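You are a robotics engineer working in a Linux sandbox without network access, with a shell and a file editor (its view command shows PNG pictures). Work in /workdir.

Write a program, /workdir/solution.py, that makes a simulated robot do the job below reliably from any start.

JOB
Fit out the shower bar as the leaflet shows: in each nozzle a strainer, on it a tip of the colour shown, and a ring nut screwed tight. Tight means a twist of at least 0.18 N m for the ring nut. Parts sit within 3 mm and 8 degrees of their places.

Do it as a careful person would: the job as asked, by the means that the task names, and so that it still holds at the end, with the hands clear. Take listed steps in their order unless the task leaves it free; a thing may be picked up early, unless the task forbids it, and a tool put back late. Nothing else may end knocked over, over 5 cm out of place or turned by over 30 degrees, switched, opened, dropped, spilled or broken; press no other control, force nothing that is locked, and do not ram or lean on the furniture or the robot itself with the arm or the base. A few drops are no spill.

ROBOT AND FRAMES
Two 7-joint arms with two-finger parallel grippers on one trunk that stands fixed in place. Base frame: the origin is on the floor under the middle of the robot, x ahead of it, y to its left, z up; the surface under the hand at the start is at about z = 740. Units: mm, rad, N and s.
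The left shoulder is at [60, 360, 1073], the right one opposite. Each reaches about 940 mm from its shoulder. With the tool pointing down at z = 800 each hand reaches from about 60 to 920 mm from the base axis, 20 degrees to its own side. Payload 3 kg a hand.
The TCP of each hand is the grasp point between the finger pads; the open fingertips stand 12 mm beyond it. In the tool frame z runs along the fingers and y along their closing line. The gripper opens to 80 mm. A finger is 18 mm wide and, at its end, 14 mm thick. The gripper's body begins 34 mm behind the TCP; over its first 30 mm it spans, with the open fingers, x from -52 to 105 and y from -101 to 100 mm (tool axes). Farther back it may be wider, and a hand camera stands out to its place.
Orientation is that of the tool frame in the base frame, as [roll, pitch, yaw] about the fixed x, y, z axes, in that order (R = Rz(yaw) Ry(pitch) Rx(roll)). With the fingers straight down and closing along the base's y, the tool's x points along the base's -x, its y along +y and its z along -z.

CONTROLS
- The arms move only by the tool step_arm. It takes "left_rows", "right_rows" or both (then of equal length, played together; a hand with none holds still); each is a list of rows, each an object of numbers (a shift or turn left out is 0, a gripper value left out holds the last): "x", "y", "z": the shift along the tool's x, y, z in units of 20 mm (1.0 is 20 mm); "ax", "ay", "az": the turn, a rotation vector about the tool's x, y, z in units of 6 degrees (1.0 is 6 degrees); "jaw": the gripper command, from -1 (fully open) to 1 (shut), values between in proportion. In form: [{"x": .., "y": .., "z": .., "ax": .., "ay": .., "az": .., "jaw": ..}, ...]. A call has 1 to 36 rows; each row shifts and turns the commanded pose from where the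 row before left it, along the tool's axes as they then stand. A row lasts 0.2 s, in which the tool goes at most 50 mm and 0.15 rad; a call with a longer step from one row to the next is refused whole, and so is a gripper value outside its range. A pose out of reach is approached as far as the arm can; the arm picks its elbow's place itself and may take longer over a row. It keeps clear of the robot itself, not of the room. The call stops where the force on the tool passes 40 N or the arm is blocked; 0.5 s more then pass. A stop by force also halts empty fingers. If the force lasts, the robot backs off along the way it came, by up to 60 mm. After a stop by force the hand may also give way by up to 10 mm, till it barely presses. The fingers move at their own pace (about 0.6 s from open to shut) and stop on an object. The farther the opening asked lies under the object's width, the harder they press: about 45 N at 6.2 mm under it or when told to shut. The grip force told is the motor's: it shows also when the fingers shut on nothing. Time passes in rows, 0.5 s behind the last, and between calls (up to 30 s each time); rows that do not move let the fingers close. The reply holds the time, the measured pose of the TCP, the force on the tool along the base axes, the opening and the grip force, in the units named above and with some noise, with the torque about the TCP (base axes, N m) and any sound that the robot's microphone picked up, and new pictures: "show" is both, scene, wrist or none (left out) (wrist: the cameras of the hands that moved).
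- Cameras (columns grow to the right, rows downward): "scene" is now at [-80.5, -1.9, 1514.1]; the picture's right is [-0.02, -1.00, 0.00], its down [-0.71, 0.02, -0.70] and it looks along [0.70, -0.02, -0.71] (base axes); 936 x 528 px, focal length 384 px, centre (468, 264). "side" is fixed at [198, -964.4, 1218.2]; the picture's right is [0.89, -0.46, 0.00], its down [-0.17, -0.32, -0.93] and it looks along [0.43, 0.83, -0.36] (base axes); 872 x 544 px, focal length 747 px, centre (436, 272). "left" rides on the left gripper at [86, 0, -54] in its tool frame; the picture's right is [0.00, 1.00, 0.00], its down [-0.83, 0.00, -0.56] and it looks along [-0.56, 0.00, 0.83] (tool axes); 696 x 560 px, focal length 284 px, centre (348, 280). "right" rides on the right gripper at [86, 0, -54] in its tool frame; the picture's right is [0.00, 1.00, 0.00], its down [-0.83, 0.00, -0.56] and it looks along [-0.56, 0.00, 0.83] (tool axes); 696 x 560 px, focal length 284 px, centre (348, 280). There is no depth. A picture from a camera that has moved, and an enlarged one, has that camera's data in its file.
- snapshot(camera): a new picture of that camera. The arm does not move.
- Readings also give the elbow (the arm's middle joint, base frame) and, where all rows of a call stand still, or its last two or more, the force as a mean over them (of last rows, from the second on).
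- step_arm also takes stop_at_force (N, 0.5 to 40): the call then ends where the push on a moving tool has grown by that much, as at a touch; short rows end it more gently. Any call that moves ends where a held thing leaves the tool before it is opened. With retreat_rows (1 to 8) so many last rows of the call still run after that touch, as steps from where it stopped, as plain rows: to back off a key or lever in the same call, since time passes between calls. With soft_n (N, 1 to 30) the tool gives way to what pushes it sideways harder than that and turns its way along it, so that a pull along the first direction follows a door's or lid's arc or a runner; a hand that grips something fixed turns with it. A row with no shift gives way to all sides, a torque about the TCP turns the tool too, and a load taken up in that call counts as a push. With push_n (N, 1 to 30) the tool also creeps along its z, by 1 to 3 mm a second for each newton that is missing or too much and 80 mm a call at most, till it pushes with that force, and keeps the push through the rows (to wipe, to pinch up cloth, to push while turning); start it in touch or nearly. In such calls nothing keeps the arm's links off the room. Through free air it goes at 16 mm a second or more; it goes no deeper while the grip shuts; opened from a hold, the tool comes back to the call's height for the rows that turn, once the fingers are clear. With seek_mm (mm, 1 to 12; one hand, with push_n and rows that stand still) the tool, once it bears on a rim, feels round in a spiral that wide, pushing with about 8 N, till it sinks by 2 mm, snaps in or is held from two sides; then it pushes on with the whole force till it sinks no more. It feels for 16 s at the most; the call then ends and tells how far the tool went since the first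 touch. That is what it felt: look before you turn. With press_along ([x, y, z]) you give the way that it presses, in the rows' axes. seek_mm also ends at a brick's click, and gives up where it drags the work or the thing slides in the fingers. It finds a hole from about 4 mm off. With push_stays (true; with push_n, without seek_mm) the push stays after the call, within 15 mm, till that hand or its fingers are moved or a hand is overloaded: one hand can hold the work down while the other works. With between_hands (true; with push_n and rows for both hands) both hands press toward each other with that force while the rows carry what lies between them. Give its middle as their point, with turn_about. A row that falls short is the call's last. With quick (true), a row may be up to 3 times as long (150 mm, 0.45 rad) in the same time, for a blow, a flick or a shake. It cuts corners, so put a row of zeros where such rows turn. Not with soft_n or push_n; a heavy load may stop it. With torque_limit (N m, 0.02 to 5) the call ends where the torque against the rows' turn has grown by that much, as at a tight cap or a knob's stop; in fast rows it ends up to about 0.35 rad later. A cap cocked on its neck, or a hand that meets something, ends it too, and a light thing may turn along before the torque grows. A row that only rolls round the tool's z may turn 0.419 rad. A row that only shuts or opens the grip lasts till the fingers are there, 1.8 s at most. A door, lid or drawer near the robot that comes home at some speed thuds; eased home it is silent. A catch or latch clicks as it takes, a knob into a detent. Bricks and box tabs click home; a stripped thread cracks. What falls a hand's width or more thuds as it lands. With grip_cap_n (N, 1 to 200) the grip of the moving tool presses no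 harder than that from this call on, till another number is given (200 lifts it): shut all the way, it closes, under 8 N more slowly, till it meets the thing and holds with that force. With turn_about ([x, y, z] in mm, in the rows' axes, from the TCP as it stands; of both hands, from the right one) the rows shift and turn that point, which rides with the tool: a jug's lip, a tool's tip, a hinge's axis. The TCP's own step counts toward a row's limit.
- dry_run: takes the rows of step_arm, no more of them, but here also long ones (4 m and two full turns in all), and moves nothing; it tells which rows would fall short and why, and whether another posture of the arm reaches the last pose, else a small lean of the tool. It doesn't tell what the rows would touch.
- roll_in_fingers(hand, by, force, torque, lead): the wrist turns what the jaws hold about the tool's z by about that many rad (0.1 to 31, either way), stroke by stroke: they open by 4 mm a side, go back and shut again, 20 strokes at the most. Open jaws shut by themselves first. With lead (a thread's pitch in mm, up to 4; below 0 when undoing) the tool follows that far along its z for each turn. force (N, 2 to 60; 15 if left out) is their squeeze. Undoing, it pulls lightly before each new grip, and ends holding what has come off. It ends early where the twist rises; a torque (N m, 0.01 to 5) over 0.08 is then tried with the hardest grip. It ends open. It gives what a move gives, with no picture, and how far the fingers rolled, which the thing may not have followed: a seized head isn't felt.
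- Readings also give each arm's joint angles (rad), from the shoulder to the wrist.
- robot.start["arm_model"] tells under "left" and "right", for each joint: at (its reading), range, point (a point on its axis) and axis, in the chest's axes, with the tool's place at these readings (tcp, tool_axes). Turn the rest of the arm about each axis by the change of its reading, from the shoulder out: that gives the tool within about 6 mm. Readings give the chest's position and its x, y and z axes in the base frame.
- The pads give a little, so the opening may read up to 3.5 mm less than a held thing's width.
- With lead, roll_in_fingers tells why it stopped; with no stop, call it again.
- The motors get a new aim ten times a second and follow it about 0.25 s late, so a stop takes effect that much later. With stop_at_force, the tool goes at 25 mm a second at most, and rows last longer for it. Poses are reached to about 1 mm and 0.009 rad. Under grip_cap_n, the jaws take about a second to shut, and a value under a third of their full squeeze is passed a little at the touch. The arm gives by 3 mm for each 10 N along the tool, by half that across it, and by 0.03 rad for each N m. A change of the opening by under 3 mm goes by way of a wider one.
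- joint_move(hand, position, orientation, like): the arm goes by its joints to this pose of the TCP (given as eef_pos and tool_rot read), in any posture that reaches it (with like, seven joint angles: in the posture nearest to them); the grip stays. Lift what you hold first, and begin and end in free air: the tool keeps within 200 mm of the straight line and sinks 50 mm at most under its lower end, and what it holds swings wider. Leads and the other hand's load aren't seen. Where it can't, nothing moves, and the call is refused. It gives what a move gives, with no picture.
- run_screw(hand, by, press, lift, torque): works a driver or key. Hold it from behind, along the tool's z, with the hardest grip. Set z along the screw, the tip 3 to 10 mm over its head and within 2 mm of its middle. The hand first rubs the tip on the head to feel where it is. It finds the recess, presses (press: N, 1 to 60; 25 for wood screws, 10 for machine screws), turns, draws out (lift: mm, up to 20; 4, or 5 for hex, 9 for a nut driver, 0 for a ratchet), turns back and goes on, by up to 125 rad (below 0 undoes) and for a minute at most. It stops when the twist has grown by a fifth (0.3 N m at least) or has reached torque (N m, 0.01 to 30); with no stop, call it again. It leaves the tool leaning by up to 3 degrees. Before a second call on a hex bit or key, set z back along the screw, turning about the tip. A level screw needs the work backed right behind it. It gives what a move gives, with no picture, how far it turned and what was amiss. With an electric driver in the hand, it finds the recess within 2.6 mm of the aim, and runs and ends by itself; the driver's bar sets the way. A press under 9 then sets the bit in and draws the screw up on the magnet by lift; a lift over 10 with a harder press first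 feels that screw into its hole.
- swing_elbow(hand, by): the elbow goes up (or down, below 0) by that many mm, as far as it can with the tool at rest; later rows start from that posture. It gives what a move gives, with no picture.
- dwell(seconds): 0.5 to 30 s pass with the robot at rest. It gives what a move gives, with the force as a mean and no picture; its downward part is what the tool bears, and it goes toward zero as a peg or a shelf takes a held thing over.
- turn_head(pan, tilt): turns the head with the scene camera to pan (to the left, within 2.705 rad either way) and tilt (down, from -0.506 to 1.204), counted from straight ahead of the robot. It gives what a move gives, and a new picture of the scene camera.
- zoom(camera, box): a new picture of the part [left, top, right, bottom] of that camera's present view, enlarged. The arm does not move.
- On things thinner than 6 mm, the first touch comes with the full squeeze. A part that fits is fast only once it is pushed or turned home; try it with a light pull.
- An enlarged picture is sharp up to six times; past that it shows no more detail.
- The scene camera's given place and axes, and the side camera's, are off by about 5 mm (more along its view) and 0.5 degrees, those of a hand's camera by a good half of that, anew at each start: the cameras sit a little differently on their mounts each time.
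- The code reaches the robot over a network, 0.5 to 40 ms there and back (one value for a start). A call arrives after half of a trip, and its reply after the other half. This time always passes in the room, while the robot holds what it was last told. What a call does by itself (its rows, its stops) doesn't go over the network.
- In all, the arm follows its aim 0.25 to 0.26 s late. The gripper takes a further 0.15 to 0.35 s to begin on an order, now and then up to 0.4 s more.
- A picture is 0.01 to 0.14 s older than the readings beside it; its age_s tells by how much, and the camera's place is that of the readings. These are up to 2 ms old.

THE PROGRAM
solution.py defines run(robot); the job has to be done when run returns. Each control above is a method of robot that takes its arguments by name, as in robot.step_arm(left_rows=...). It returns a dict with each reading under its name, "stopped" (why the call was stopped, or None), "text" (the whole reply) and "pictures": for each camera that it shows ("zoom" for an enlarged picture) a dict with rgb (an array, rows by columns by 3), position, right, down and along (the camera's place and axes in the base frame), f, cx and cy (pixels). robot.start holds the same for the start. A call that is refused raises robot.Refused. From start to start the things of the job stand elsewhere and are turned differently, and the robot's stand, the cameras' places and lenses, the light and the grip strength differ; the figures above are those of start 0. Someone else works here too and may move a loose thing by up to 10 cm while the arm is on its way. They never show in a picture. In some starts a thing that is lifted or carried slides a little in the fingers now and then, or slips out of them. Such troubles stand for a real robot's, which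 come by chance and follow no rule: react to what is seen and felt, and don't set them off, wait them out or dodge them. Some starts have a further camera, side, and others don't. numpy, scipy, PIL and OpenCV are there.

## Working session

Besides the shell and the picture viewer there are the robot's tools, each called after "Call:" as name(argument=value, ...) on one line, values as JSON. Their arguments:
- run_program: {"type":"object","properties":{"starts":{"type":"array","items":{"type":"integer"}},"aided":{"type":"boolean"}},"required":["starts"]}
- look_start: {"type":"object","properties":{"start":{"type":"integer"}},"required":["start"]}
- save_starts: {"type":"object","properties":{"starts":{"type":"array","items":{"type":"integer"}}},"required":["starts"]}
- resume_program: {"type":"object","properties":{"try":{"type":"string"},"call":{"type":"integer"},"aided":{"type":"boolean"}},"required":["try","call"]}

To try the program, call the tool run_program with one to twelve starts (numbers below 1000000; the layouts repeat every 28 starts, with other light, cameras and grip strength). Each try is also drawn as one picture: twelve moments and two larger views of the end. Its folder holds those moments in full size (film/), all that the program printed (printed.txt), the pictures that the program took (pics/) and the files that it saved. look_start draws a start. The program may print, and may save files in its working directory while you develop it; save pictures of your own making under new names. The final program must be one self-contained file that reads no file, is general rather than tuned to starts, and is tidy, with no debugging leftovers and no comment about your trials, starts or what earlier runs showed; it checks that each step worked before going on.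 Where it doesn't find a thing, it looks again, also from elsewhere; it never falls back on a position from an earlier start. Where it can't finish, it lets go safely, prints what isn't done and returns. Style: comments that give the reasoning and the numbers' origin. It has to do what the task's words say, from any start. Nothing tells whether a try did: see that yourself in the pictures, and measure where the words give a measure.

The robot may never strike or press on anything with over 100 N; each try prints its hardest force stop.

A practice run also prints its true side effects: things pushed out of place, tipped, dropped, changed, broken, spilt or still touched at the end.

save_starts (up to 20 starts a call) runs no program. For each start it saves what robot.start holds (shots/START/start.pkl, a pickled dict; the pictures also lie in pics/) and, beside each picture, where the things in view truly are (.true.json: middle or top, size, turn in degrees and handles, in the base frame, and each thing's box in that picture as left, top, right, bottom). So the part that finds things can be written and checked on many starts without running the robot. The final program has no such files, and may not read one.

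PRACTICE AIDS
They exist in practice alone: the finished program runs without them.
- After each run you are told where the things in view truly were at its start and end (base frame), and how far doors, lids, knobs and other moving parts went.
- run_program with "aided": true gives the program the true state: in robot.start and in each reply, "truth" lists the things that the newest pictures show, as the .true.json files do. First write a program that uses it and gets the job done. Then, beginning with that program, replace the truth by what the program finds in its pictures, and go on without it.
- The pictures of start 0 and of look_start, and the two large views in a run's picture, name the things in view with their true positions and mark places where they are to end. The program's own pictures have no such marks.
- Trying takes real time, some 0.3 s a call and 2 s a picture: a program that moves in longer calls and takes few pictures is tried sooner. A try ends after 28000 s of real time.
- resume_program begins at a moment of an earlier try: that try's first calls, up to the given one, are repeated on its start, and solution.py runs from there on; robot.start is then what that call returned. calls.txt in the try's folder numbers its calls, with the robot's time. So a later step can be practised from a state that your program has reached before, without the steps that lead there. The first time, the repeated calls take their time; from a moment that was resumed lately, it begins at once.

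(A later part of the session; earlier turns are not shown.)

```bash
cd /workdir && cat src/30_arm.py; cat exp/dragx.py
```

```text
# ---------------------------------------------------------------------------------------------
# The arms
# ---------------------------------------------------------------------------------------------

CAMERA_PLACE = np.array([86.0, 0.0, -54.0])


def swept(outline, y0, y1, spacing=2.0):
    """Points on a line through (x, z) corners of the tool frame, swept from y0 to y1."""
    line = np.concatenate([np.linspace(a, b, math.ceil(math.dist(a, b) / spacing) + 1)
                           for a, b in zip(outline, outline[1:])])
    return np.array([(x, y, z) for y in np.linspace(y0, y1, math.ceil(abs(y1 - y0) / (2.5 * spacing)) + 1)
                     for x, z in line])


# The hand's underside, from the robot's description, pictures of its profile and touches on the bar.
HAND_BODY = np.concatenate([
    swept([(-27, -105), (-19, -60), (-17.5, -37), (-15, -34.5),
           (15, -34.5), (17.5, -37), (19, -60), (27, -105)], -101, 101),                        # housing
    swept([(-52, -84), (-52, -45), (-20, -45)], -18, 18),                                       # plug
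    swept([(28, -87), (77, -66)], -6, 6),                                                       # stalk
    swept([(73, -63), (95, -50), (110, -71), (90, -86)], -14, 14),                              # camera
    swept([(-46, -250), (-46, -110), (46, -110), (46, -250)], -96, 96, 12)])                    # wrist


def fingers(opening, spacing=2.0, margin=0.0):
    """Each finger in three steps: 18 x 14 mm at its end, and cranked outwards above the pad."""
    steps = ((9.0, 14, 12, -8), (9.5, 19, -8, -15), (10.5, 25, -15, -35))     # half width, thickness, from z, to z
    return [swept([(-x - margin, z1), (-x - margin, z0 + margin), (x + margin, z0 + margin), (x + margin, z1)],
                  side * (opening / 2 - margin), side * (opening / 2 + y + margin), spacing)
            for x, y, z0, z1 in steps for side in (-1, 1)]


@cache
def hand_skin(opening):
    return np.concatenate([HAND_BODY] + fingers(opening))


def clearance(pose, skin, blocks):
    """The gap between the hand and the nearest block, as far as it is under 16 mm."""
    points, gap = pose.carry(skin), 16.0
    for block in blocks:
        # Every 29th point is enough to tell a block that is far off.
        if block.clearance(points[::29]) < gap + 30:
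            near = points if block.slope else points[points[:, 2] < block.top + block.dome + max(gap, 0)]
            gap = min(gap, block.clearance(near)) if len(near) else gap
    return gap


@dataclass
class Pose:
    tcp: np.ndarray
    yaw: float = 0.0
    lean: float = 0.0

    @property
    def axes(self):
        return tool_axes(self.yaw, self.lean)

    def shifted(self, shift):
        return Pose(self.tcp + shift, self.yaw, self.lean)

    def carry(self, points):
        """From the tool frame to the base frame."""
        return self.tcp + points @ self.axes.T

    def steps_to(self, other, pace):
        """Poses on the straight way to the other, `pace` mm and 0.13 rad apart at most."""
        shift, yaw, lean = other.tcp - self.tcp, other.yaw - self.yaw, other.lean - self.lean
        count = max(1, math.ceil(max(length(shift) / pace, math.hypot(yaw, lean) / 0.13)))
        return [Pose(self.tcp + s * shift, self.yaw + s * yaw, self.lean + s * lean)
                for s in np.arange(1, count + 1) / count]


class Arm:
    """One arm with its gripper and its camera."""

    def __init__(self, robot, side):
        self.robot, self.side = robot, side
        self.sign = 1 if side == 'left' else -1
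        self.shoulder = np.array([60.0, 360.0 * self.sign, 1073.0])
        self.mount = np.zeros(6)         # how the camera really sits, see Crew.calibrate
        self.offset = np.zeros(3)        # from this arm's figures to the frame both arms share
        self.wood = np.zeros(3)
        self.wall_y = 520.0              # as near as it can be, till the bar tells where it is
        picture = robot.start['pictures'][side]
        told = self.told_camera(picture)
        # The pose readings and the camera's told place differ by a steady mm or two.
        self.bias = np.zeros(3)
        self.note(robot.start)
        self.bias = told.origin - self.tcp - self.axes @ CAMERA_PLACE
        self.lens = Camera(CAMERA_PLACE, self.axes.T @ told.axes, told.f, told.centre)
        self.size = np.array(picture['rgb'].shape[1::-1])
        self.forget_aim()

    # --- readings ---

    def note(self, reply):
        self.reply = reply
        self.axes = Rotation.from_euler('xyz', reply[self.side + '_tool_rot']).as_matrix()
        self.opening = reply[self.side + '_gripper_width']
        self.force = np.array(reply[self.side + '_wrist_force'])
        self.moment = np.array(reply[self.side + '_moment'])

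    @property
    def tcp(self):
        return self.reply[self.side + '_eef_pos'] + self.bias + self.offset

    @property
    def pose(self):
        yaw = wrap(math.atan2(-self.axes[0, 1], self.axes[1, 1]), self.middle_yaw(self.tcp))
        return Pose(self.tcp, yaw, math.atan2(self.axes[:, 2] @ heading(yaw), -self.axes[2, 2]))

    def forget_aim(self):
        """Rows count from the commanded pose. After a stop or a row that fell short, that is the measured one."""
        self.aim_tcp, self.aim_axes = self.tcp - self.offset, self.axes

    # --- reach ---

    def azimuth(self, point):
        return math.atan2(point[1] - self.shoulder[1], point[0] - self.shoulder[0])

    def middle_yaw(self, point):
        """The last joint turns 164 degrees each way from here, by the arm model's ranges."""
        return self.azimuth(point) - self.sign * 45 * DEG

    def posture(self, pose):
        """The arm at this pose with its elbow on top: the places of elbow and wrist from the shoulder,
        the sine of the wrist's downward bend, and the last joint's angle from its middle.

        By the arm model the upper arm is 327 mm long and the forearm 393, with its axis 12 degrees
        steeper. From the wrist a crank goes 88 mm on to the tool's axis, 207 mm over the TCP.
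        """
        axes = pose.axes
        span = pose.tcp - 207 * axes[:, 2] - self.shoulder
        crank = unit(unit(span * LEVEL) @ axes[:, :2])
        for _ in range(3):               # crank and forearm set each other's direction
            wrist = span - 88 * axes[:, :2] @ crank
            ahead, reach = unit(wrist * LEVEL), length(wrist)
            pitch = (math.asin(wrist[2] / reach) - 12 * DEG
                     - math.acos(min(1.0, (393 ** 2 - 327 ** 2 + reach ** 2) / (2 * 393 * reach))))
            bend = axes[:, 2] @ (math.sin(pitch) * ahead - math.cos(pitch) * UP)
            if bend < 0:
                break
            crank = unit(0.2 * crank + (math.cos(pitch) * ahead + math.sin(pitch) * UP) @ axes[:, :2])
        elbow = wrist - 393 * (math.cos(pitch + 12 * DEG) * ahead + math.sin(pitch + 12 * DEG) * UP)
        roll = wrap(-math.atan2(crank[1], -crank[0]), pose.yaw - self.azimuth(pose.tcp)) + self.sign * 45 * DEG
        return elbow, wrist, bend, roll

    def spare_reach(self, pose):
        """How far the pose is from the arm's limits, in mm or what counts as such. A wrist that is
        nearly straight makes the elbow swing wide; the elbow's housing stands out by 90 mm."""
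        elbow, wrist, bend, roll = self.posture(pose)
        return min(719 - length(wrist), length(wrist) - 280, 200 * (bend - 0.1), (164 - abs(roll) / DEG) / 1.6,
                   self.wall_y - self.shoulder[1] - elbow[1] - 130)

    # --- moving ---

    def rows(self, frames):
        """Rows that take the commanded pose through these (tcp, axes)."""
        rows, tcp, axes = [], self.aim_tcp + self.offset, self.aim_axes
        for next_tcp, next_axes in frames:
            step = np.append(axes.T @ (next_tcp - tcp) / 20, rotvec(axes.T @ next_axes) / (6 * DEG))
            rows.append(dict(zip(('x', 'y', 'z', 'ax', 'ay', 'az'), np.round(step, 5).tolist())))
            tcp, axes = next_tcp, next_axes
        return rows

    def play(self, frames, opening=None, **options):
        """Run through the frames, a row each. Returns why the robot stopped, or None."""
        for first in range(0, len(frames), 36):
            batch = frames[first:first + 36]
            rows = self.rows(batch)
            if opening is not None:
                rows[0]['jaw'] = 1 - opening / 40
            self.note(self.robot.step_arm(**{self.side + '_rows': rows}, **options))
            self.aim_tcp, self.aim_axes = batch[-1][0] - self.offset, batch[-1][1]
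            if self.reply['stopped'] or length(self.tcp - batch[-1][0]) > 10:
                self.forget_aim()
            if self.reply['stopped']:
                return self.reply['stopped']
        return None

    def follow(self, poses, pace=40.0, **options):
        """Straight legs through the poses. A row's rest at each keeps the arm from cutting the
        corner, and two at the end let it come to rest for a picture."""
        # Long turns and stops of the other arm shift the commanded pose unseen, while the measured
        # one is off by a mm: halfway between the two is the best guess.
        self.aim_tcp = (self.aim_tcp + self.tcp - self.offset) / 2
        self.aim_axes = turn(rotvec(self.axes @ self.aim_axes.T) / 2) @ self.aim_axes
        steps = []
        for start, end in zip([self.pose] + poses, poses):
            if length(end.tcp - start.tcp) + 100 * length(rotvec(end.axes @ start.axes.T)) > 2:
                steps += start.steps_to(end, pace) + [end]
        frames, stop = [(step.tcp, step.axes) for step in steps + poses[-1:]], None
        while frames and not stop:       # in pieces, as the elbow may wander by 30 mm a row
            count = max(2, min(int(self.raise_elbow() / 30), 14))
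            stop, frames = self.play(frames[:count], **options), frames[count:]
        return stop

    def slide(self, shift, pace, **options):
        """A straight move from the commanded pose, which keeps what settle has made up for."""
        count = max(1, math.ceil(length(shift) / pace))
        start = self.aim_tcp + self.offset
        return self.play([(start + shift * (k + 1) / count, self.aim_axes) for k in range(count)], **options)

    def feel(self, shift, step, limit=3):
        """Move step by step; returns whether a touch ended it. A slanting touch pushes mostly sideways,
        which wedges the hand without stopping it, so the whole force is read after each step."""
        count = math.ceil(length(shift) / step)
        return any(self.slide(shift / count, 4, stop_at_force=limit + 2) or length(self.force) > limit
                   for _ in range(count))

    def ease_off(self, pose):
        """Rise over the pose till the hand no longer presses. Where a touch has pushed it may be out of reach."""
        for _ in range(8):
            self.play([(at_height(pose.tcp, self.tcp[2] + 1.5), pose.axes)])
            if length(self.force) < 2:
                break

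    def settle(self, pose):
        """The arm comes to rest in steps of about 1 mm and 0.009 rad: go to the nearest."""
        for _ in range(5):
            shift, spin = pose.tcp - self.tcp, rotvec(pose.axes @ self.axes.T)
            shift = np.where(abs(shift) > [0.55, 0.55, 1.2], np.round(shift), 0)
            spin = np.where(abs(spin) > 0.0065, spin, 0)
            if not (shift.any() or spin.any()) or length(shift) > 20 or length(spin) > 0.1:
                return
            if self.play([(self.aim_tcp + self.offset + shift, turn(spin) @ self.aim_axes)]):
                return

    def twist(self, angle, pace=0.14, sink=0.0, **options):
        """Turn about the vertical through the TCP (anticlockwise from above) and sink meanwhile."""
        count = max(1, math.ceil(abs(angle) / pace))
        tcp, axes = self.aim_tcp + self.offset, self.aim_axes
        return self.play([(tcp - s * sink * UP, turn(s * angle * UP) @ axes)
                          for s in np.arange(1, count + 1) / count], **options)

    def raise_elbow(self):
        """Left to itself the elbow wanders sideways, towards the wall or a joint's limit. Returns
        the room that it then has."""
        def room():
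            return self.wall_y - self.reply[self.side + '_elbow'][1] - 100

        left = np.cross(UP, unit(self.posture(self.pose)[1] * LEVEL))
        if not -100 < (self.reply[self.side + '_elbow'] - self.shoulder) @ left < np.clip(room() - 70, 25, 100):
            self.note(self.robot.swing_elbow(hand=self.side, by=200))
            self.forget_aim()
        return room()

    @property
    def shoulder_twist(self):
        return abs(self.reply[self.side + '_joint angles'][2])

    def untwist(self):
        """While the upper arm passes the vertical, the first and third joints may wind up against
        each other, and the first then soon meets its limit. With the upper arm upright they
        unwind without anything else moving much."""
        joints = list(self.reply[self.side + '_joint angles'])
        like = [joints[0] + joints[2], 0.0, 0.0] + joints[3:]
        with suppress(self.robot.Refused):       # then nothing has moved, and the arm works on as it is
            self.note(self.robot.joint_move(hand=self.side, position=list(self.reply[self.side + '_eef_pos']),
                                            orientation=list(self.reply[self.side + '_tool_rot']), like=like))
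            self.forget_aim()

    def grip(self, opening, squeeze=200):
        self.slide(np.zeros(3), 1, opening=opening, grip_cap_n=squeeze)

    # --- looking ---

    def told_camera(self, picture):
        axes = np.stack([picture['right'], picture['down'], picture['along']], 1)
        return Camera(picture['position'] + self.offset, axes, float(picture['f']),
                      np.array([picture['cx'], picture['cy']], float))

    def camera_at(self, tcp, axes):
        lens = self.lens
        return Camera(tcp + axes @ lens.origin, axes @ lens.axes, lens.f, lens.centre).remounted(self.mount)

    def view(self, picture, opening):
        told = self.told_camera(picture)
        view = View(picture['rgb'], told.remounted(self.mount), self.wood)
        view.hand_axes = told.axes @ self.lens.axes.T
        view.hand_tcp = told.origin - view.hand_axes @ CAMERA_PLACE
        lumps = fingers(opening, 50, 2.0) + [swept([(-21, -44), (-21, -35), (21, -35), (21, -44)], -101, 101, 50)]
        view.hidden = view.cover([view.hand_tcp + lump @ view.hand_axes.T for lump in lumps])
        return view

    def snapshot(self):
        return self.robot.snapshot(camera=self.side)['pictures'][self.side]

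    def zoom(self, point, radius):
        """An enlarged picture of all within `radius` of the point, six times at most."""
        camera = self.camera_at(self.tcp, self.axes)
        share = np.clip(2 * radius * camera.scale(point) / self.size[1], 1 / 6, 1)
        half = self.size * share / 2
        middle = np.clip(camera.project(point), half, self.size - half)
        box = np.round(np.append(middle - half, middle + half)).astype(int).tolist()
        return self.robot.zoom(camera=self.side, box=box)['pictures']['zoom']

    def look(self, point=None, radius=None):
        return self.view(self.snapshot() if point is None else self.zoom(point, radius), self.opening)


def _dragx(job):
    robot, crew, bench, planner = job.robot, job.crew, job.bench, job.planner
    key = round(robot.start['left_eef_pos'][0])
    def truth(arm, part):
        r = robot.snapshot(camera=arm.side)
        name = {STRAINER: 'nozzle strainer', TIP: 'nozzle tip', NUT: 'ring nut'}[part.shape]
        x = min([t for t in r['truth'] if t['name'] == name], key=lambda t: length(t['centre'] - part.middle))
        return np.array(x['centre'], float), x['tilt']
    def run():
        crew.get_bearings()
        colour, mode = KEYS[key]
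        parts = [p for p in bench.loose if p.shape is SHAPE[colour] and 590 < p.foot[0] < 760]
        def free(p):
            return min(b.clearance(p.middle[None] + [0, y, 0]) for b in bench.blocks([p]) for y in (-60, -30, 0, 30, 60))
        part = max(parts, key=free); sign = 1
        for lean, off, oy in ((0, 0, 0), (0, 6.5, 10), (7, 9, 0), (7, 13.5, 0), (14, 9, 0), (14, 13.5, 0), (14, 11.5, 10), (-14, 11.5, 0), (21, 9, 0), (28, 9, 0)):
            job.examine(part)
            if part not in bench.loose or part.tilt > 0.1: print('lost it'); break
            arm = crew.nearest_arm(part.foot); top = at_height(part.middle, BENCH_Z + part.shape.height); lean *= DEG
            tcp = top - tool_axes(0, lean) @ [math.copysign(off, lean), oy, 12]
            pose = Pose(at_height(tcp, top[2] + fingertips(lean)), 0, lean)
            way = np.array([10., 60, 0]) * sign; sign = -sign
            crew.travel(arm, crew.lifted(pose, hand_skin(80)), opening=0); arm.grip(0, SQUEEZE)
            arm.follow([pose.shifted(20 * UP)], 25); arm.settle(pose.shifted(20 * UP))
            p0 = truth(arm, part)[0]
            if arm.feel(-16 * UP, 4) or not arm.feel(-8 * UP, 1): print('no touch'); arm.slide(30 * UP, 5); continue
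            t0, out = arm.tcp, ['z%.1f F%s' % (arm.tcp[2] - pose.tcp[2], arm.force.round(1))]
            for k in range(4):
                if mode == 'feel':
                    fz = []
                    for _ in range(5):
                        arm.slide(way / 20, 4, stop_at_force=14); fz.append(arm.force[2])
                else:
                    arm.forget_aim()
                    arm.slide(way / 4, 3, push_n=mode, press_along=(-UP @ arm.aim_axes).round(4).tolist()); fz = [arm.force[2]]
                    if k == 0: log(arm.reply['text'][:600])
                part.foot = at_height(p0 + arm.tcp - t0, BENCH_Z)
                p, tilt = truth(arm, part)
                out.append('| lag%s t%d z%.1f Fz %s Fxy %s' % ((p - p0 - (arm.tcp - t0))[:2].round().astype(int), tilt, arm.tcp[2] - pose.tcp[2], np.round(fz).astype(int), arm.force[:2].round(1)))
            arm.forget_aim(); arm.ease_off(arm.pose); arm.slide(30 * UP, 5)
            part.foot = at_height(truth(arm, part)[0], BENCH_Z); part.doubt = 5
            log('DRAGX', colour, mode, 'lean %.0f' % (lean / DEG), off, oy, *out)
        job.stand_back()
    job.run = run
HOOKS.append(_dragx)
KEYS = {528: ('red','feel'), 583: ('red',4), 611: ('black',5), 652: ('red',7)}
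```

```bash
cd /workdir && cat src/10_base.py src/40_bench.py; cat exp/dev.py exp/drop.py
```

```text
"""Fit out the shower bar: in each of its five nozzles a strainer, on that a tip, and a ring nut.

Everything is found with the two hand cameras. Wide pictures give the bar, the leaflet, the holder
and the loose parts by their colours. Enlarged ones give a part's pose to a few tenths of a mm, by
laying the edges of its known shape on them. The nozzles' rims, seen from several sides, serve to
set the cameras true.

The job then goes step by step in the leaflet's order, each step planned from what has been seen
last. A part is looked at before it is gripped, again in the fingers, and once more on its nozzle.
One that has been moved or has fallen is looked for, stood up if need be, and fitted afresh. A nut
counts as tight when it is down and is seen to have turned on under a twist well over the one asked
for; one that has merely snagged on its tip is eased and tightened again.
"""

import math
from contextlib import suppress
from dataclasses import dataclass
from functools import cache, partial
from itertools import product

import cv2
import numpy as np
from scipy.ndimage import map_coordinates
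from scipy.optimize import least_squares, minimize
from scipy.spatial.transform import Rotation

# ---------------------------------------------------------------------------------------------
# Geometry (mm and rad, base frame)
# ---------------------------------------------------------------------------------------------

DEG = math.pi / 180
UP = np.array([0.0, 0.0, 1.0])
LEVEL = np.array([1.0, 1.0, 0.0])        # drops the height from a vector
BENCH_Z = 740.0


def length(v):
    return float(np.linalg.norm(v))


def unit(v):
    return v / (length(v) + 1e-9)


def turn(rotvec):
    return Rotation.from_rotvec(rotvec).as_matrix()


def rotvec(matrix):
    return Rotation.from_matrix(matrix).as_rotvec()


def wrap(angle, middle=0.0):
    return middle + (angle - middle + math.pi) % (2 * math.pi) - math.pi


def heading(angle):
    return np.array([math.cos(angle), math.sin(angle), 0.0])


def at_height(point, z):
    return np.array([point[0], point[1], z], float)


def tool_axes(yaw, lean):
    """Tool frame with a level closing line. At yaw 0 the hand's camera is on the robot's side;
    lean 0 is fingers down, and more lowers the camera's side."""
    ahead, closing = heading(yaw), heading(yaw + math.pi / 2)
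    along = math.sin(lean) * ahead - math.cos(lean) * UP
    return np.stack([-math.cos(lean) * ahead - math.sin(lean) * UP, closing, along], 1)


def frame_along(axis):
    """Some frame whose z is the axis."""
    x = np.cross([0.0, 1.0, 0.0] if abs(axis[1]) < 0.9 else [1.0, 0.0, 0.0], axis)
    x /= length(x)
    return np.stack([x, np.cross(axis, x), axis], 1)


def shortfall(value, wanted):
    return max(0.0, wanted - value)


# ---------------------------------------------------------------------------------------------
# What stands on the bench
# ---------------------------------------------------------------------------------------------

NOZZLE_Z = BENCH_Z + 68.0
NOZZLE_PITCH = 70.0
WALL_Y = 690.0                           # the room's wall, left of the bar's middle
# Height of a part's foot over the nozzle's rim once it is in its place. The nut first rests on
# the thread, and two turns of 2 mm bring it down to its stop.
SEAT = {STRAINER: -22.5, TIP: 8.7, NUT: -5.2}
NUT_TIGHT = -9.3
# A part is let go this far over its seat and drops home by itself. For the strainer that keeps the
# fingertips, which reach below its collar, off the nozzle.
RELEASE = {STRAINER: 6.0, TIP: 1.0, NUT: 1.0}


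@dataclass
class Block:
    """Something in the way: a box on the bench, grown sideways by `rounding` and all round by
    `dome`. Its top may slope up along its own x. As nothing overhangs, a hand that is clear of a
    block can also rise straight up from there."""
    centre: np.ndarray
    angle: float
    half: tuple
    top: float
    rounding: float = 0.0
    dome: float = 0.0
    slope: float = 0.0

    def roof(self, x):
        return self.top + self.slope * np.clip(x + self.half[0], 0, 2 * self.half[0])

    def clearance(self, points):
        x, y = points[:, 0] - self.centre[0], points[:, 1] - self.centre[1]
        cos, sin = math.cos(self.angle), math.sin(self.angle)
        x, y = cos * x + sin * y, cos * y - sin * x
        aside = corner_distance(abs(x) - self.half[0], abs(y) - self.half[1]) - self.rounding
        if self.slope:
            return float(np.maximum(aside, (points[:, 2] - self.roof(x)) / math.hypot(1, self.slope)).min())
        return float(corner_distance(aside, points[:, 2] - self.top).min()) - self.dome

    def hull(self, margin):
        ring = np.array([heading(a) for a in (np.arange(12) + 0.5) * 30 * DEG])
        rim = np.sign(ring) * [*self.half, 0] + ring * (self.rounding + self.dome + margin)
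        lid = rim + np.outer(self.roof(rim[:, 0]) + 0.75 * self.dome + margin - BENCH_Z, UP)
        return at_height(self.centre, BENCH_Z) + np.concatenate([rim, lid]) @ turn(self.angle * UP).T


def corner_distance(a, b):
    """Distance from the quarter plane a <= 0, b <= 0; below 0 inside it."""
    return np.hypot(np.maximum(a, 0), np.maximum(b, 0)) + np.minimum(np.maximum(a, b), 0)


def block_of(part):
    top = part.hoops(part.shape.section)[:, 2].max()
    half = part.shape.height / 2 * math.sin(part.tilt)
    return Block(part.middle, math.atan2(part.axis[1], part.axis[0]), (half, 0), top, part.shape.radius + 1)


@dataclass
class Fixture:
    """Where a big thing stands. Its own x runs away from the robot, its y along its length."""
    centre: np.ndarray
    angle: float

    def point(self, x, y, z=BENCH_Z):
        return at_height(self.centre + turn(self.angle * UP) @ [x, y, 0], z)

    def block(self, x, y, half, height, **form):
        return Block(self.point(x, y), self.angle, half, BENCH_Z + height, **form)


def find_fixture(views, colour, levels, inside, outside, x_range, max_angle, known=()):
    """Lay a pattern of boxes (x0, x1, y0, y1) on a plan of the bench: those `inside` should have
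    the colour at all the levels, those `outside` not. The `known` blocks are left out. Returns the
    best place and its score, 1 for a full match."""
    cell, half = 2.0, np.array([130, 270])
    x, y = np.meshgrid(np.arange(x_range[0] - half[0], x_range[1] + half[0], cell),
                       np.arange(-850, 850, cell), indexing='ij')
    coloured, seen = np.zeros(x.shape), np.zeros(x.shape)
    for view in views:
        mask, match, visible = view.mask(colour), True, True
        hidden = view.hidden | view.cover([block.hull(2.0) for block in known])
        for z in levels:
            points = np.stack([x, y, np.full_like(x, z)], -1)
            column, row = np.moveaxis(np.clip(view.camera.project(points), 0, view.size - 1).astype(int), -1, 0)
            visible = visible & view.shows(points) & ~hidden[row, column]
            match = match & mask[row, column]
        coloured += match & visible
        seen += visible
    plan = ((2 * coloured - seen) / np.maximum(seen, 1)).astype(np.float32)

    u, v = np.meshgrid(*(np.arange(-h, h + 1, cell) for h in half), indexing='ij')
    best = (None, -1.0)
    for angle in np.arange(-max_angle, max_angle + 0.1, 1.5) * DEG:
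        a, b = u * math.cos(angle) + v * math.sin(angle), v * math.cos(angle) - u * math.sin(angle)
        yes, no = (sum((a >= x0) & (a < x1) & (b >= y0) & (b < y1) for x0, x1, y0, y1 in boxes)
                   for boxes in (inside, outside))
        pattern = (yes / yes.sum() - no / no.sum()) / 2
        scores = cv2.matchTemplate(plan, pattern.astype(np.float32), cv2.TM_CCORR)
        at = np.unravel_index(scores.argmax(), scores.shape)
        if scores[at] > best[1]:
            best = Fixture(np.array([x[at] + half[0], y[at] + half[1], BENCH_Z]), angle), float(scores[at])
    return best


class Bench:
    """The fixtures, the loose parts as last seen, and what sits on each nozzle."""

    def __init__(self):
        self.bar = self.leaflet = self.holder = None
        self.loose = []
        self.ghosts = []                 # sightings that a close look did not bear out
        self.stacks = [[] for _ in range(5)]

    def nozzle(self, index):
        """The nozzle as a part whose foot is the middle of its rim; counted from the robot's right."""
        return Part('steel', self.bar.point(0, (index - 2) * NOZZLE_PITCH, NOZZLE_Z), UP)

    def nozzle_under(self, part):
        if part.middle[2] < NOZZLE_Z - 15:
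            return None
        return next((i for i in range(5) if length((part.middle - self.nozzle(i).foot) * LEVEL) < 13), None)

    def fitted(self):
        return [part for stack in self.stacks for part in stack]

    # --- the fixtures ---

    def find_bar(self, views):
        """By its two green clamps, 64 x 22 mm, 48 high and 352 apart. Good to about 10 mm."""
        ends = (-176, 176)
        around = [(x - 8, x + 8, y - 11, y + 11) for x in (-38, 38) for y in ends]
        around += [(-32, 32, y + side - 5, y + side + 5) for y in ends for side in (-16, 16)]
        bar, score = find_fixture(views, 'green', (BENCH_Z + 7, BENCH_Z + 44),
                                  [(-27, 27, y - 7, y + 7) for y in ends], around, (500, 950), 15)
        self.bar = bar if score > 0.2 else None

    def find_leaflet_and_holder(self, views):
        """The leaflet by its pale lower edge, 418 mm long, behind the bar; then the white holder.
        Returns whether both were found."""
        self.leaflet = self.holder = None
        x = self.bar.centre[0]
        leaflet, score = find_fixture(
            views, 'pale', (BENCH_Z + 2,), [(2, 22, -209, 209)],
            [(-22, -2, -209, 209), (2, 14, -260, -215), (2, 14, 215, 260)], (x + 40, x + 300), 30, self.fixed_blocks())
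        self.leaflet = leaflet if score > 0.3 else None
        around = [(-32, -22, -115, 115), (22, 32, -115, 115), (-20, 20, -140, -117), (-20, 20, 117, 140)]
        holder, score = find_fixture(views, 'pale', (BENCH_Z + 5, BENCH_Z + 14), [(-20, 20, -115, 115)],
                                     around, (400, 950), 30, self.fixed_blocks())
        self.holder = holder if score > 0.5 else None
        return bool(self.leaflet and self.holder)

    def fixed_blocks(self, colour=None):
        """The fixtures, or those of them that show this colour. Nearly all show black somewhere."""
        bar = self.bar
        blocks = [(bar.block(0, 0, (0, 185), 25, dome=16.8), ''),                                   # pipe
                  (bar.block(0, -209, (19, 9), 44), 'yellow red'),                                  # brass cap
                  (bar.block(0, 203, (25, 3), 50), '')]                                             # flange
        for y in (-176, 176):                                                                       # clamps, bolts
            blocks += [(bar.block(0, y, (32, 11), 48), 'green'), (bar.block(0, y, (25, 0), 52, rounding=5), '')]
        blocks += [(Block(self.nozzle(i).foot, 0, (0, 0), NOZZLE_Z, 13), '') for i in range(5)]
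        if self.leaflet:                                       # 265 mm high, leaning back by 30 degrees
            sheet = self.leaflet.block(70, 0, (76, 218), 0, slope=1 / math.tan(30 * DEG))
            blocks.append((sheet, 'green red yellow blue'))
        if self.holder and colour != 'black':
            blocks.append((self.holder.block(0, 0, (21, 117), 15), ''))
        return [block for block, colours in blocks if colour in (None, 'black') or colour in colours]

    def blocks(self, but=()):
        """All that a hand has to keep clear of."""
        wall = self.bar.block(0, WALL_Y + 100, (900, 100), 1000)
        return self.fixed_blocks() + [wall] + [block_of(p) for p in self.loose + self.fitted() if p not in but]

    def blocks_round(self, index, but=()):
        """The same for work on one nozzle."""
        foot = self.nozzle(index).foot
        return [block for block in self.blocks(but) if not block.rounding or length((block.centre - foot) * LEVEL) > 10]

    def way_out(self, part):
        """The shift that draws a part out from under the bulge of the pipe and its ends."""
        rim = (part.hoops(part.shape.section) - self.bar.centre) @ turn(self.bar.angle * UP)
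        side = math.copysign(1, rim[:, 0].mean())
        under = rim[(rim[:, 1] > -220) & (rim[:, 1] < 208) & (rim[:, 2] < 25)]
        depth = (np.where(under[:, 1] > 198, 27, 21) - side * under[:, 0]).max(initial=0)
        return side * depth * heading(self.bar.angle) * (abs(rim[:, 0].mean()) > 15)

    def has_room(self, point):
        """On this bench's top, which reaches from 490 mm before the bar to 330 behind it."""
        x, y, _ = (point - self.bar.centre) @ turn(self.bar.angle * UP)
        return -490 < x < 320 and abs(y) < 635

    # --- the loose parts ---

    def blind(self, view, colour=None):
        """Where the view tells nothing of loose parts (of this colour)."""
        blocks = self.fixed_blocks(colour) + [block_of(p) for p in self.fitted() if colour in (None, p.colour)]
        return view.hidden | view.cover([block.hull(2.0) for block in blocks])

    def sightings(self, view, colour):
        """Patches of the colour with about a part's size, taken for upright parts."""
        shape, blind = SHAPE[colour], self.blind(view, colour)
        rim = cv2.dilate(np.pad(blind, 1, constant_values=True).astype(np.uint8), np.ones((5, 5)))[1:-1, 1:-1] > 0
        height = np.mean([z for _, z in shape.lumps[0]]) if shape is STRAINER else 0.45 * shape.height
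        for patch in view.patches(colour, blind):
            spot = view.camera.on_level(pixels_of(patch).mean(0), BENCH_Z + height)
            if not self.has_room(spot):
                continue
            part = Part(colour, at_height(spot, BENCH_Z), UP)
            outline = view.outline(part)
            if 0.3 < patch.sum() / max(outline.sum(), 1) < 2.2 and outline[patch].mean() > 0.45:
                cut_off = (patch & rim).any()
                part.doubt = 2.5 / view.camera.scale(spot) + cut_off * shape.radius
                yield part

    def update(self, view):
        """Take in a wide view: better places, new parts, and parts that are no longer there."""
        in_the_open = ~self.blind(view)
        for colour in SHAPE:
            for sighting in self.sightings(view, colour):
                def gap(part):           # across the line of sight, as a fallen part lies lower
                    behind = view.camera.on_level(view.camera.project(part.core), sighting.core[2])
                    return length(behind - sighting.core) - part.doubt - sighting.doubt
                known = min((p for p in self.loose + self.ghosts if p.colour == colour), key=gap, default=None)
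                if known is None or gap(known) > 9:
                    self.loose.append(sighting)
                elif sighting.doubt < known.doubt:
                    known.take_pose(sighting)
            mask = view.mask(colour)
            others = view.cover([block_of(p).hull(0) for p in self.loose if p.colour != colour])
            for part in [p for p in self.loose if p.colour == colour and view.shows(p.core, 15)]:
                outline = view.outline(part)
                if (view.camera.scale(part.core) > 0.7 and (in_the_open & ~others)[outline].mean() > 0.8
                        and mask[outline].mean() < 0.05):
                    self.loose.remove(part)


# ======== development harness (not part of the solution) ========
import builtins, sys, time, traceback, pickle
np.set_printoptions(precision=2, suppress=True, linewidth=220)
_LOG = open('log.txt', 'w'); _S = dict(t=0.0, n=0, truth=None, depth=0, job=None, calls=0)
def log(*a):
    builtins.print('%6.1f' % _S['t'], ' ' * _S['depth'], *a, file=_LOG, flush=True)
def print(*a):
    log('PRINT', *a); builtins.print('%.0f' % _S['t'], *[str(x)[:110] for x in a])
def _p(p): return 'None' if p is None else '%s y%.0f l%.0f' % (p.tcp.round(1), p.yaw / DEG, p.lean / DEG)
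def _part(p): return '%s %s t%.1f' % (p.colour, p.foot.round(1), p.tilt / DEG)
def _desc(a):
    if isinstance(a, Move): return 'Move(%.1f %s %s pick %s op %s put %s noz %s drag %s)' % (a.cost, a.arm and a.arm.side, _part(a.part), _p(a.pick), a.opening, _p(a.put), a.nozzle, a.drag)
    if isinstance(a, Part): return _part(a)
    if isinstance(a, Pose): return _p(a)
    if isinstance(a, Arm): return a.side
    return str(a)[:40]
def _trace(cls, name):
    f = getattr(cls, name)
    def g(self, *a, **k):
        log(name, *[_desc(x) for x in a]); _S['depth'] += 1
        try: return f(self, *a, **k)
        finally: _S['depth'] -= 1
    setattr(cls, name, g)
for _n in ('search', 'examine', 'drag', 'fetch', 'put_down', 'screw', 'free_hands', 'let_go', 'stand_back'): _trace(Job, _n)
def _tb(cls, name):
    f = getattr(cls, name)
    def g(*a):
        try: return f(*a)
        except (Trouble, GiveUp): raise
        except Exception: log(traceback.format_exc()); raise
    setattr(cls, name, g)
_tb(Job, 'step'); _tb(Crew, 'get_bearings')
_fit = Job.fit
def _fit2(self, move):
    log('fit'); _S['depth'] += 1
    try: return _fit(self, move)
    finally: _S['depth'] -= 1
Job.fit = _fit2
_note = Arm.note
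def _note2(self, reply):
    _note(self, reply); _S['t'] = max(_S['t'], reply['t']); _S['truth'] = reply.get('truth', _S['truth'])
Arm.note = _note2
_play = Arm.play
def _play2(self, frames, opening=None, **k):
    r = _play(self, frames, opening, **k)
    extra = [l[:100] for l in self.reply['text'].split('\n') if any(w in l for w in ('sound', 'heard', 'thud', 'click', 'crack'))]
    if r or extra or 'torque_limit' in k or k.get('stop_at_force', 9) in (2.5, 4.0, 8.0) or opening == 0:
        log('play', len(frames), k, _p(self.pose), 'err', (self.tcp - frames[-1][0]).round(1), 'w', self.opening, 'g', self.reply[self.side + '_grip_force'], 'F', self.force, 'M', self.moment, (r or '')[:85], *extra)
    return r
Arm.play = _play2
_route = Crew.route
def _route2(s, arm, goal, **k):
    try: return _route(s, arm, goal, **k)
    finally:
        e = np.array(arm.reply[arm.side + '_elbow']) - arm.shoulder; w = arm.tcp - 207 * arm.axes[:, 2]
        log('route', arm.side[0], _p(goal), 'err', (arm.tcp - goal.tcp).round(1), 'q', np.array(arm.reply[arm.side + '_joint angles']).round(1), 'elb %.0f' % (e @ heading(arm.azimuth(w) + math.pi / 2)), 'wall %.0f' % (arm.wall_y - arm.reply[arm.side + '_elbow'][1]))
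Crew.route = _route2
_re = Arm.raise_elbow
def _re2(a):
    r, t, p = a.reply, a.reply['t'], a.tcp; out = _re(a)
    if a.side == 'left' and a.wall_y - r['left_elbow'][1] < 150: log('NEAR route l wall %.0f' % (a.wall_y - r['left_elbow'][1]))
    if a.reply is not r: log('swing', a.side, '%.1fs' % (a.reply['t'] - t), np.array(r[a.side + '_elbow']), np.array(a.reply[a.side + '_elbow']), 'tcp', (a.tcp - p).round(1), a.reply['stopped'])
    return out
Arm.raise_elbow = _re2
_ut = Arm.untwist
def _ut2(a):
    r = a.reply; _ut(a)
    log('untwist', a.side, '%.1fs' % (a.reply['t'] - r['t']), np.array(r[a.side + '_joint angles']), np.array(a.reply[a.side + '_joint angles']), np.array(a.reply[a.side + '_eef_pos']) - r[a.side + '_eef_pos'], a.reply['stopped'])
Arm.untwist = _ut2
def _nut(a):
    near = [x for x in a.reply.get('truth') or [] if x['name'] == 'ring nut' and length(x['centre'] - a.tcp) < 40]
    return '%.0f' % near[0]['yaw'] if near else '?'
_tw = Arm.twist
def _tw2(a, angle, **k):
    r = _tw(a, angle, **k)
    if k.get('pace') == 0.012: _S.setdefault('tw', []).append('%s:%.2f' % (_nut(a), a.moment[2]))
    return r
Arm.twist = _tw2
_gr = Arm.grip
def _gr2(a, *x):
    if _S.get('tw'): log('TWISTS', 'g', a.reply[a.side + '_grip_force'], *_S.pop('tw'))
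    n0 = _nut(a); _gr(a, *x)
    if n0 != '?' and a.tcp[2] > 815: log('NUTYAW', x, n0, '>', _nut(a), 'hand %.0f' % (a.pose.yaw / DEG))
Arm.grip = _gr2
_cal = Crew.calibrate
def _cal2(s, arm):
    _cal(s, arm); log('cal', arm.side, arm.mount[:3], arm.mount[3:] / DEG, 'off', arm.offset, 'bias', arm.bias)
Crew.calibrate = _cal2
_gb = Crew.get_bearings
def _gb2(s):
    _gb(s); log('bar', s.bench.bar, 'leaflet', s.bench.leaflet, 'holder', s.bench.holder)
Crew.get_bearings = _gb2
_upd = Bench.update
def _upd2(s, view):
    old = list(s.loose); _upd(s, view)
    new, gone = [p for p in s.loose if p not in old], [p for p in old if p not in s.loose]
    if new or gone: log('update +', *['%s%s/%.0f' % (p.colour, p.foot[:2].round(), p.doubt) for p in new], '-', *['%s%s' % (p.colour, p.foot[:2].round()) for p in gone])
Bench.update = _upd2
_fp = fit_part
_VIEWS = []
def fit_part(views, guess, slack, roam, frame=np.eye(3), pivot=None, above=-1.0):
    part, support = _fp(views, guess, slack, roam, frame, pivot, above)
    who = sys._getframe(1).f_code.co_name
    if who in ('calibrate', '<genexpr>') : return part, support
    _S['n'] += 1; t = ''
    if _S['truth']:
        near = [x for x in _S['truth'] if x['name'] == {STRAINER: 'nozzle strainer', TIP: 'nozzle tip', NUT: 'ring nut'}.get(part.shape)]
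        if near:
            x = min(near, key=lambda x: length(x['centre'] - part.middle)); t = 'truth %s t%s' % ((x['centre'] - part.middle).round(1), x['tilt'])
    log('#%d' % _S['n'], who, _part(part), 'd', (part.foot - guess.foot), 's %.2f' % support, t)
    v = views[0]; img = np.clip(v.rgb[..., ::-1] * 1.3, 0, 255).astype(np.uint8).copy()
    for uv in v.camera.project(find_marks(v, part, .3, 0, above).points):
        cv2.circle(img, tuple(np.round((uv - .5) * 8).astype(int).tolist()), 9, (255, 0, 255), -1, cv2.LINE_AA, 3)
    cv2.putText(img, '#%d %s %.2f' % (_S['n'], who, support), (8, 28), 0, .9, (255, 255, 255), 2)
    cv2.imwrite('f%03d.jpg' % _S['n'], img, [1, 80])
    _VIEWS.append(dict(n=_S['n'], who=who, guess=(guess.colour, guess.foot, guess.axis), fit=(part.foot, part.axis), support=support, slack=slack, roam=roam, frame=frame, pivot=pivot, above=above,
                       cams=[(v.camera.origin, v.camera.axes, v.camera.f, v.camera.centre) for v in views], hand=(v.hand_tcp, v.hand_axes)))
    return part, support
_ra = rib_angle
def rib_angle(view, nut):
    a = _ra(view, nut)
    near = [x['yaw'] for x in _S['truth'] or [] if x['name'] == 'ring nut' and length(x['centre'] - nut.middle) < 20]
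    if _S.get('tw'): _S['tw'][-1] += '(%.2f)' % (a / DEG)
    else: log('RIBS %.0f' % (a / DEG), 'true', *near, 'err', *[(a / DEG - y + 15) % 30 - 15 for y in near], 'z %.1f' % nut.foot[2])
    return a
_ap = any_pose
def any_pose(views, patches, colour):
    part, support = _ap(views, patches, colour); log('any_pose', _part(part), part.axis, 's %.2f' % support); return part, support
def run(robot):
    t0 = time.time()
    try:
        job = _S['job'] = Job(robot)
        for hook in HOOKS: hook(job)
        job.run()
    except Exception:
        log(traceback.format_exc()); raise
    finally:
        pickle.dump(_VIEWS, open('fits.pkl', 'wb')); log('real', round(time.time() - t0), 'cpu', round(time.process_time()))
HOOKS = []


# deliberate drops, to practise the recovery
def _drop_hook(job):
    seed = int(abs(job.robot.start['left_eef_pos'][0]) * 10) + DROP_SEED
    rng = np.random.default_rng(seed)
    todo = {sh: set(rng.choice(5, n, replace=False).tolist()) for sh, n in ((STRAINER, 1), (TIP, 1), (NUT, 1))}
    count = {STRAINER: -1, TIP: -1, NUT: -1}
    fit, step = job.fit, job.robot.step_arm
    armed = []
    def fit2(move):
        count[move.part.shape] += 1
        if count[move.part.shape] in todo[move.part.shape]: armed.append(move.arm.side)
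        return fit(move)
    job.fit = fit2
    class Proxy:
        def __getattr__(self, name): return getattr(job.robot, name)
        def step_arm(self, **k):
            rows = k.get(armed[0] + '_rows') if armed else None
            if rows and len(rows) > 5:
                armed.pop()
                i = int(rng.integers(0, len(rows) - 4))
                rows[i]['jaw'] = -0.3
                rows += [dict() for _ in range(4)][:36 - len(rows)]
                rows[min(i + 5, len(rows) - 1)]['jaw'] = 1
                log('DROP at row', i, 'of', len(rows))
            return step(**k)
    for arm in job.crew.arms: arm.robot = Proxy()
DROP_SEED = 7
HOOKS.append(_drop_hook)
```

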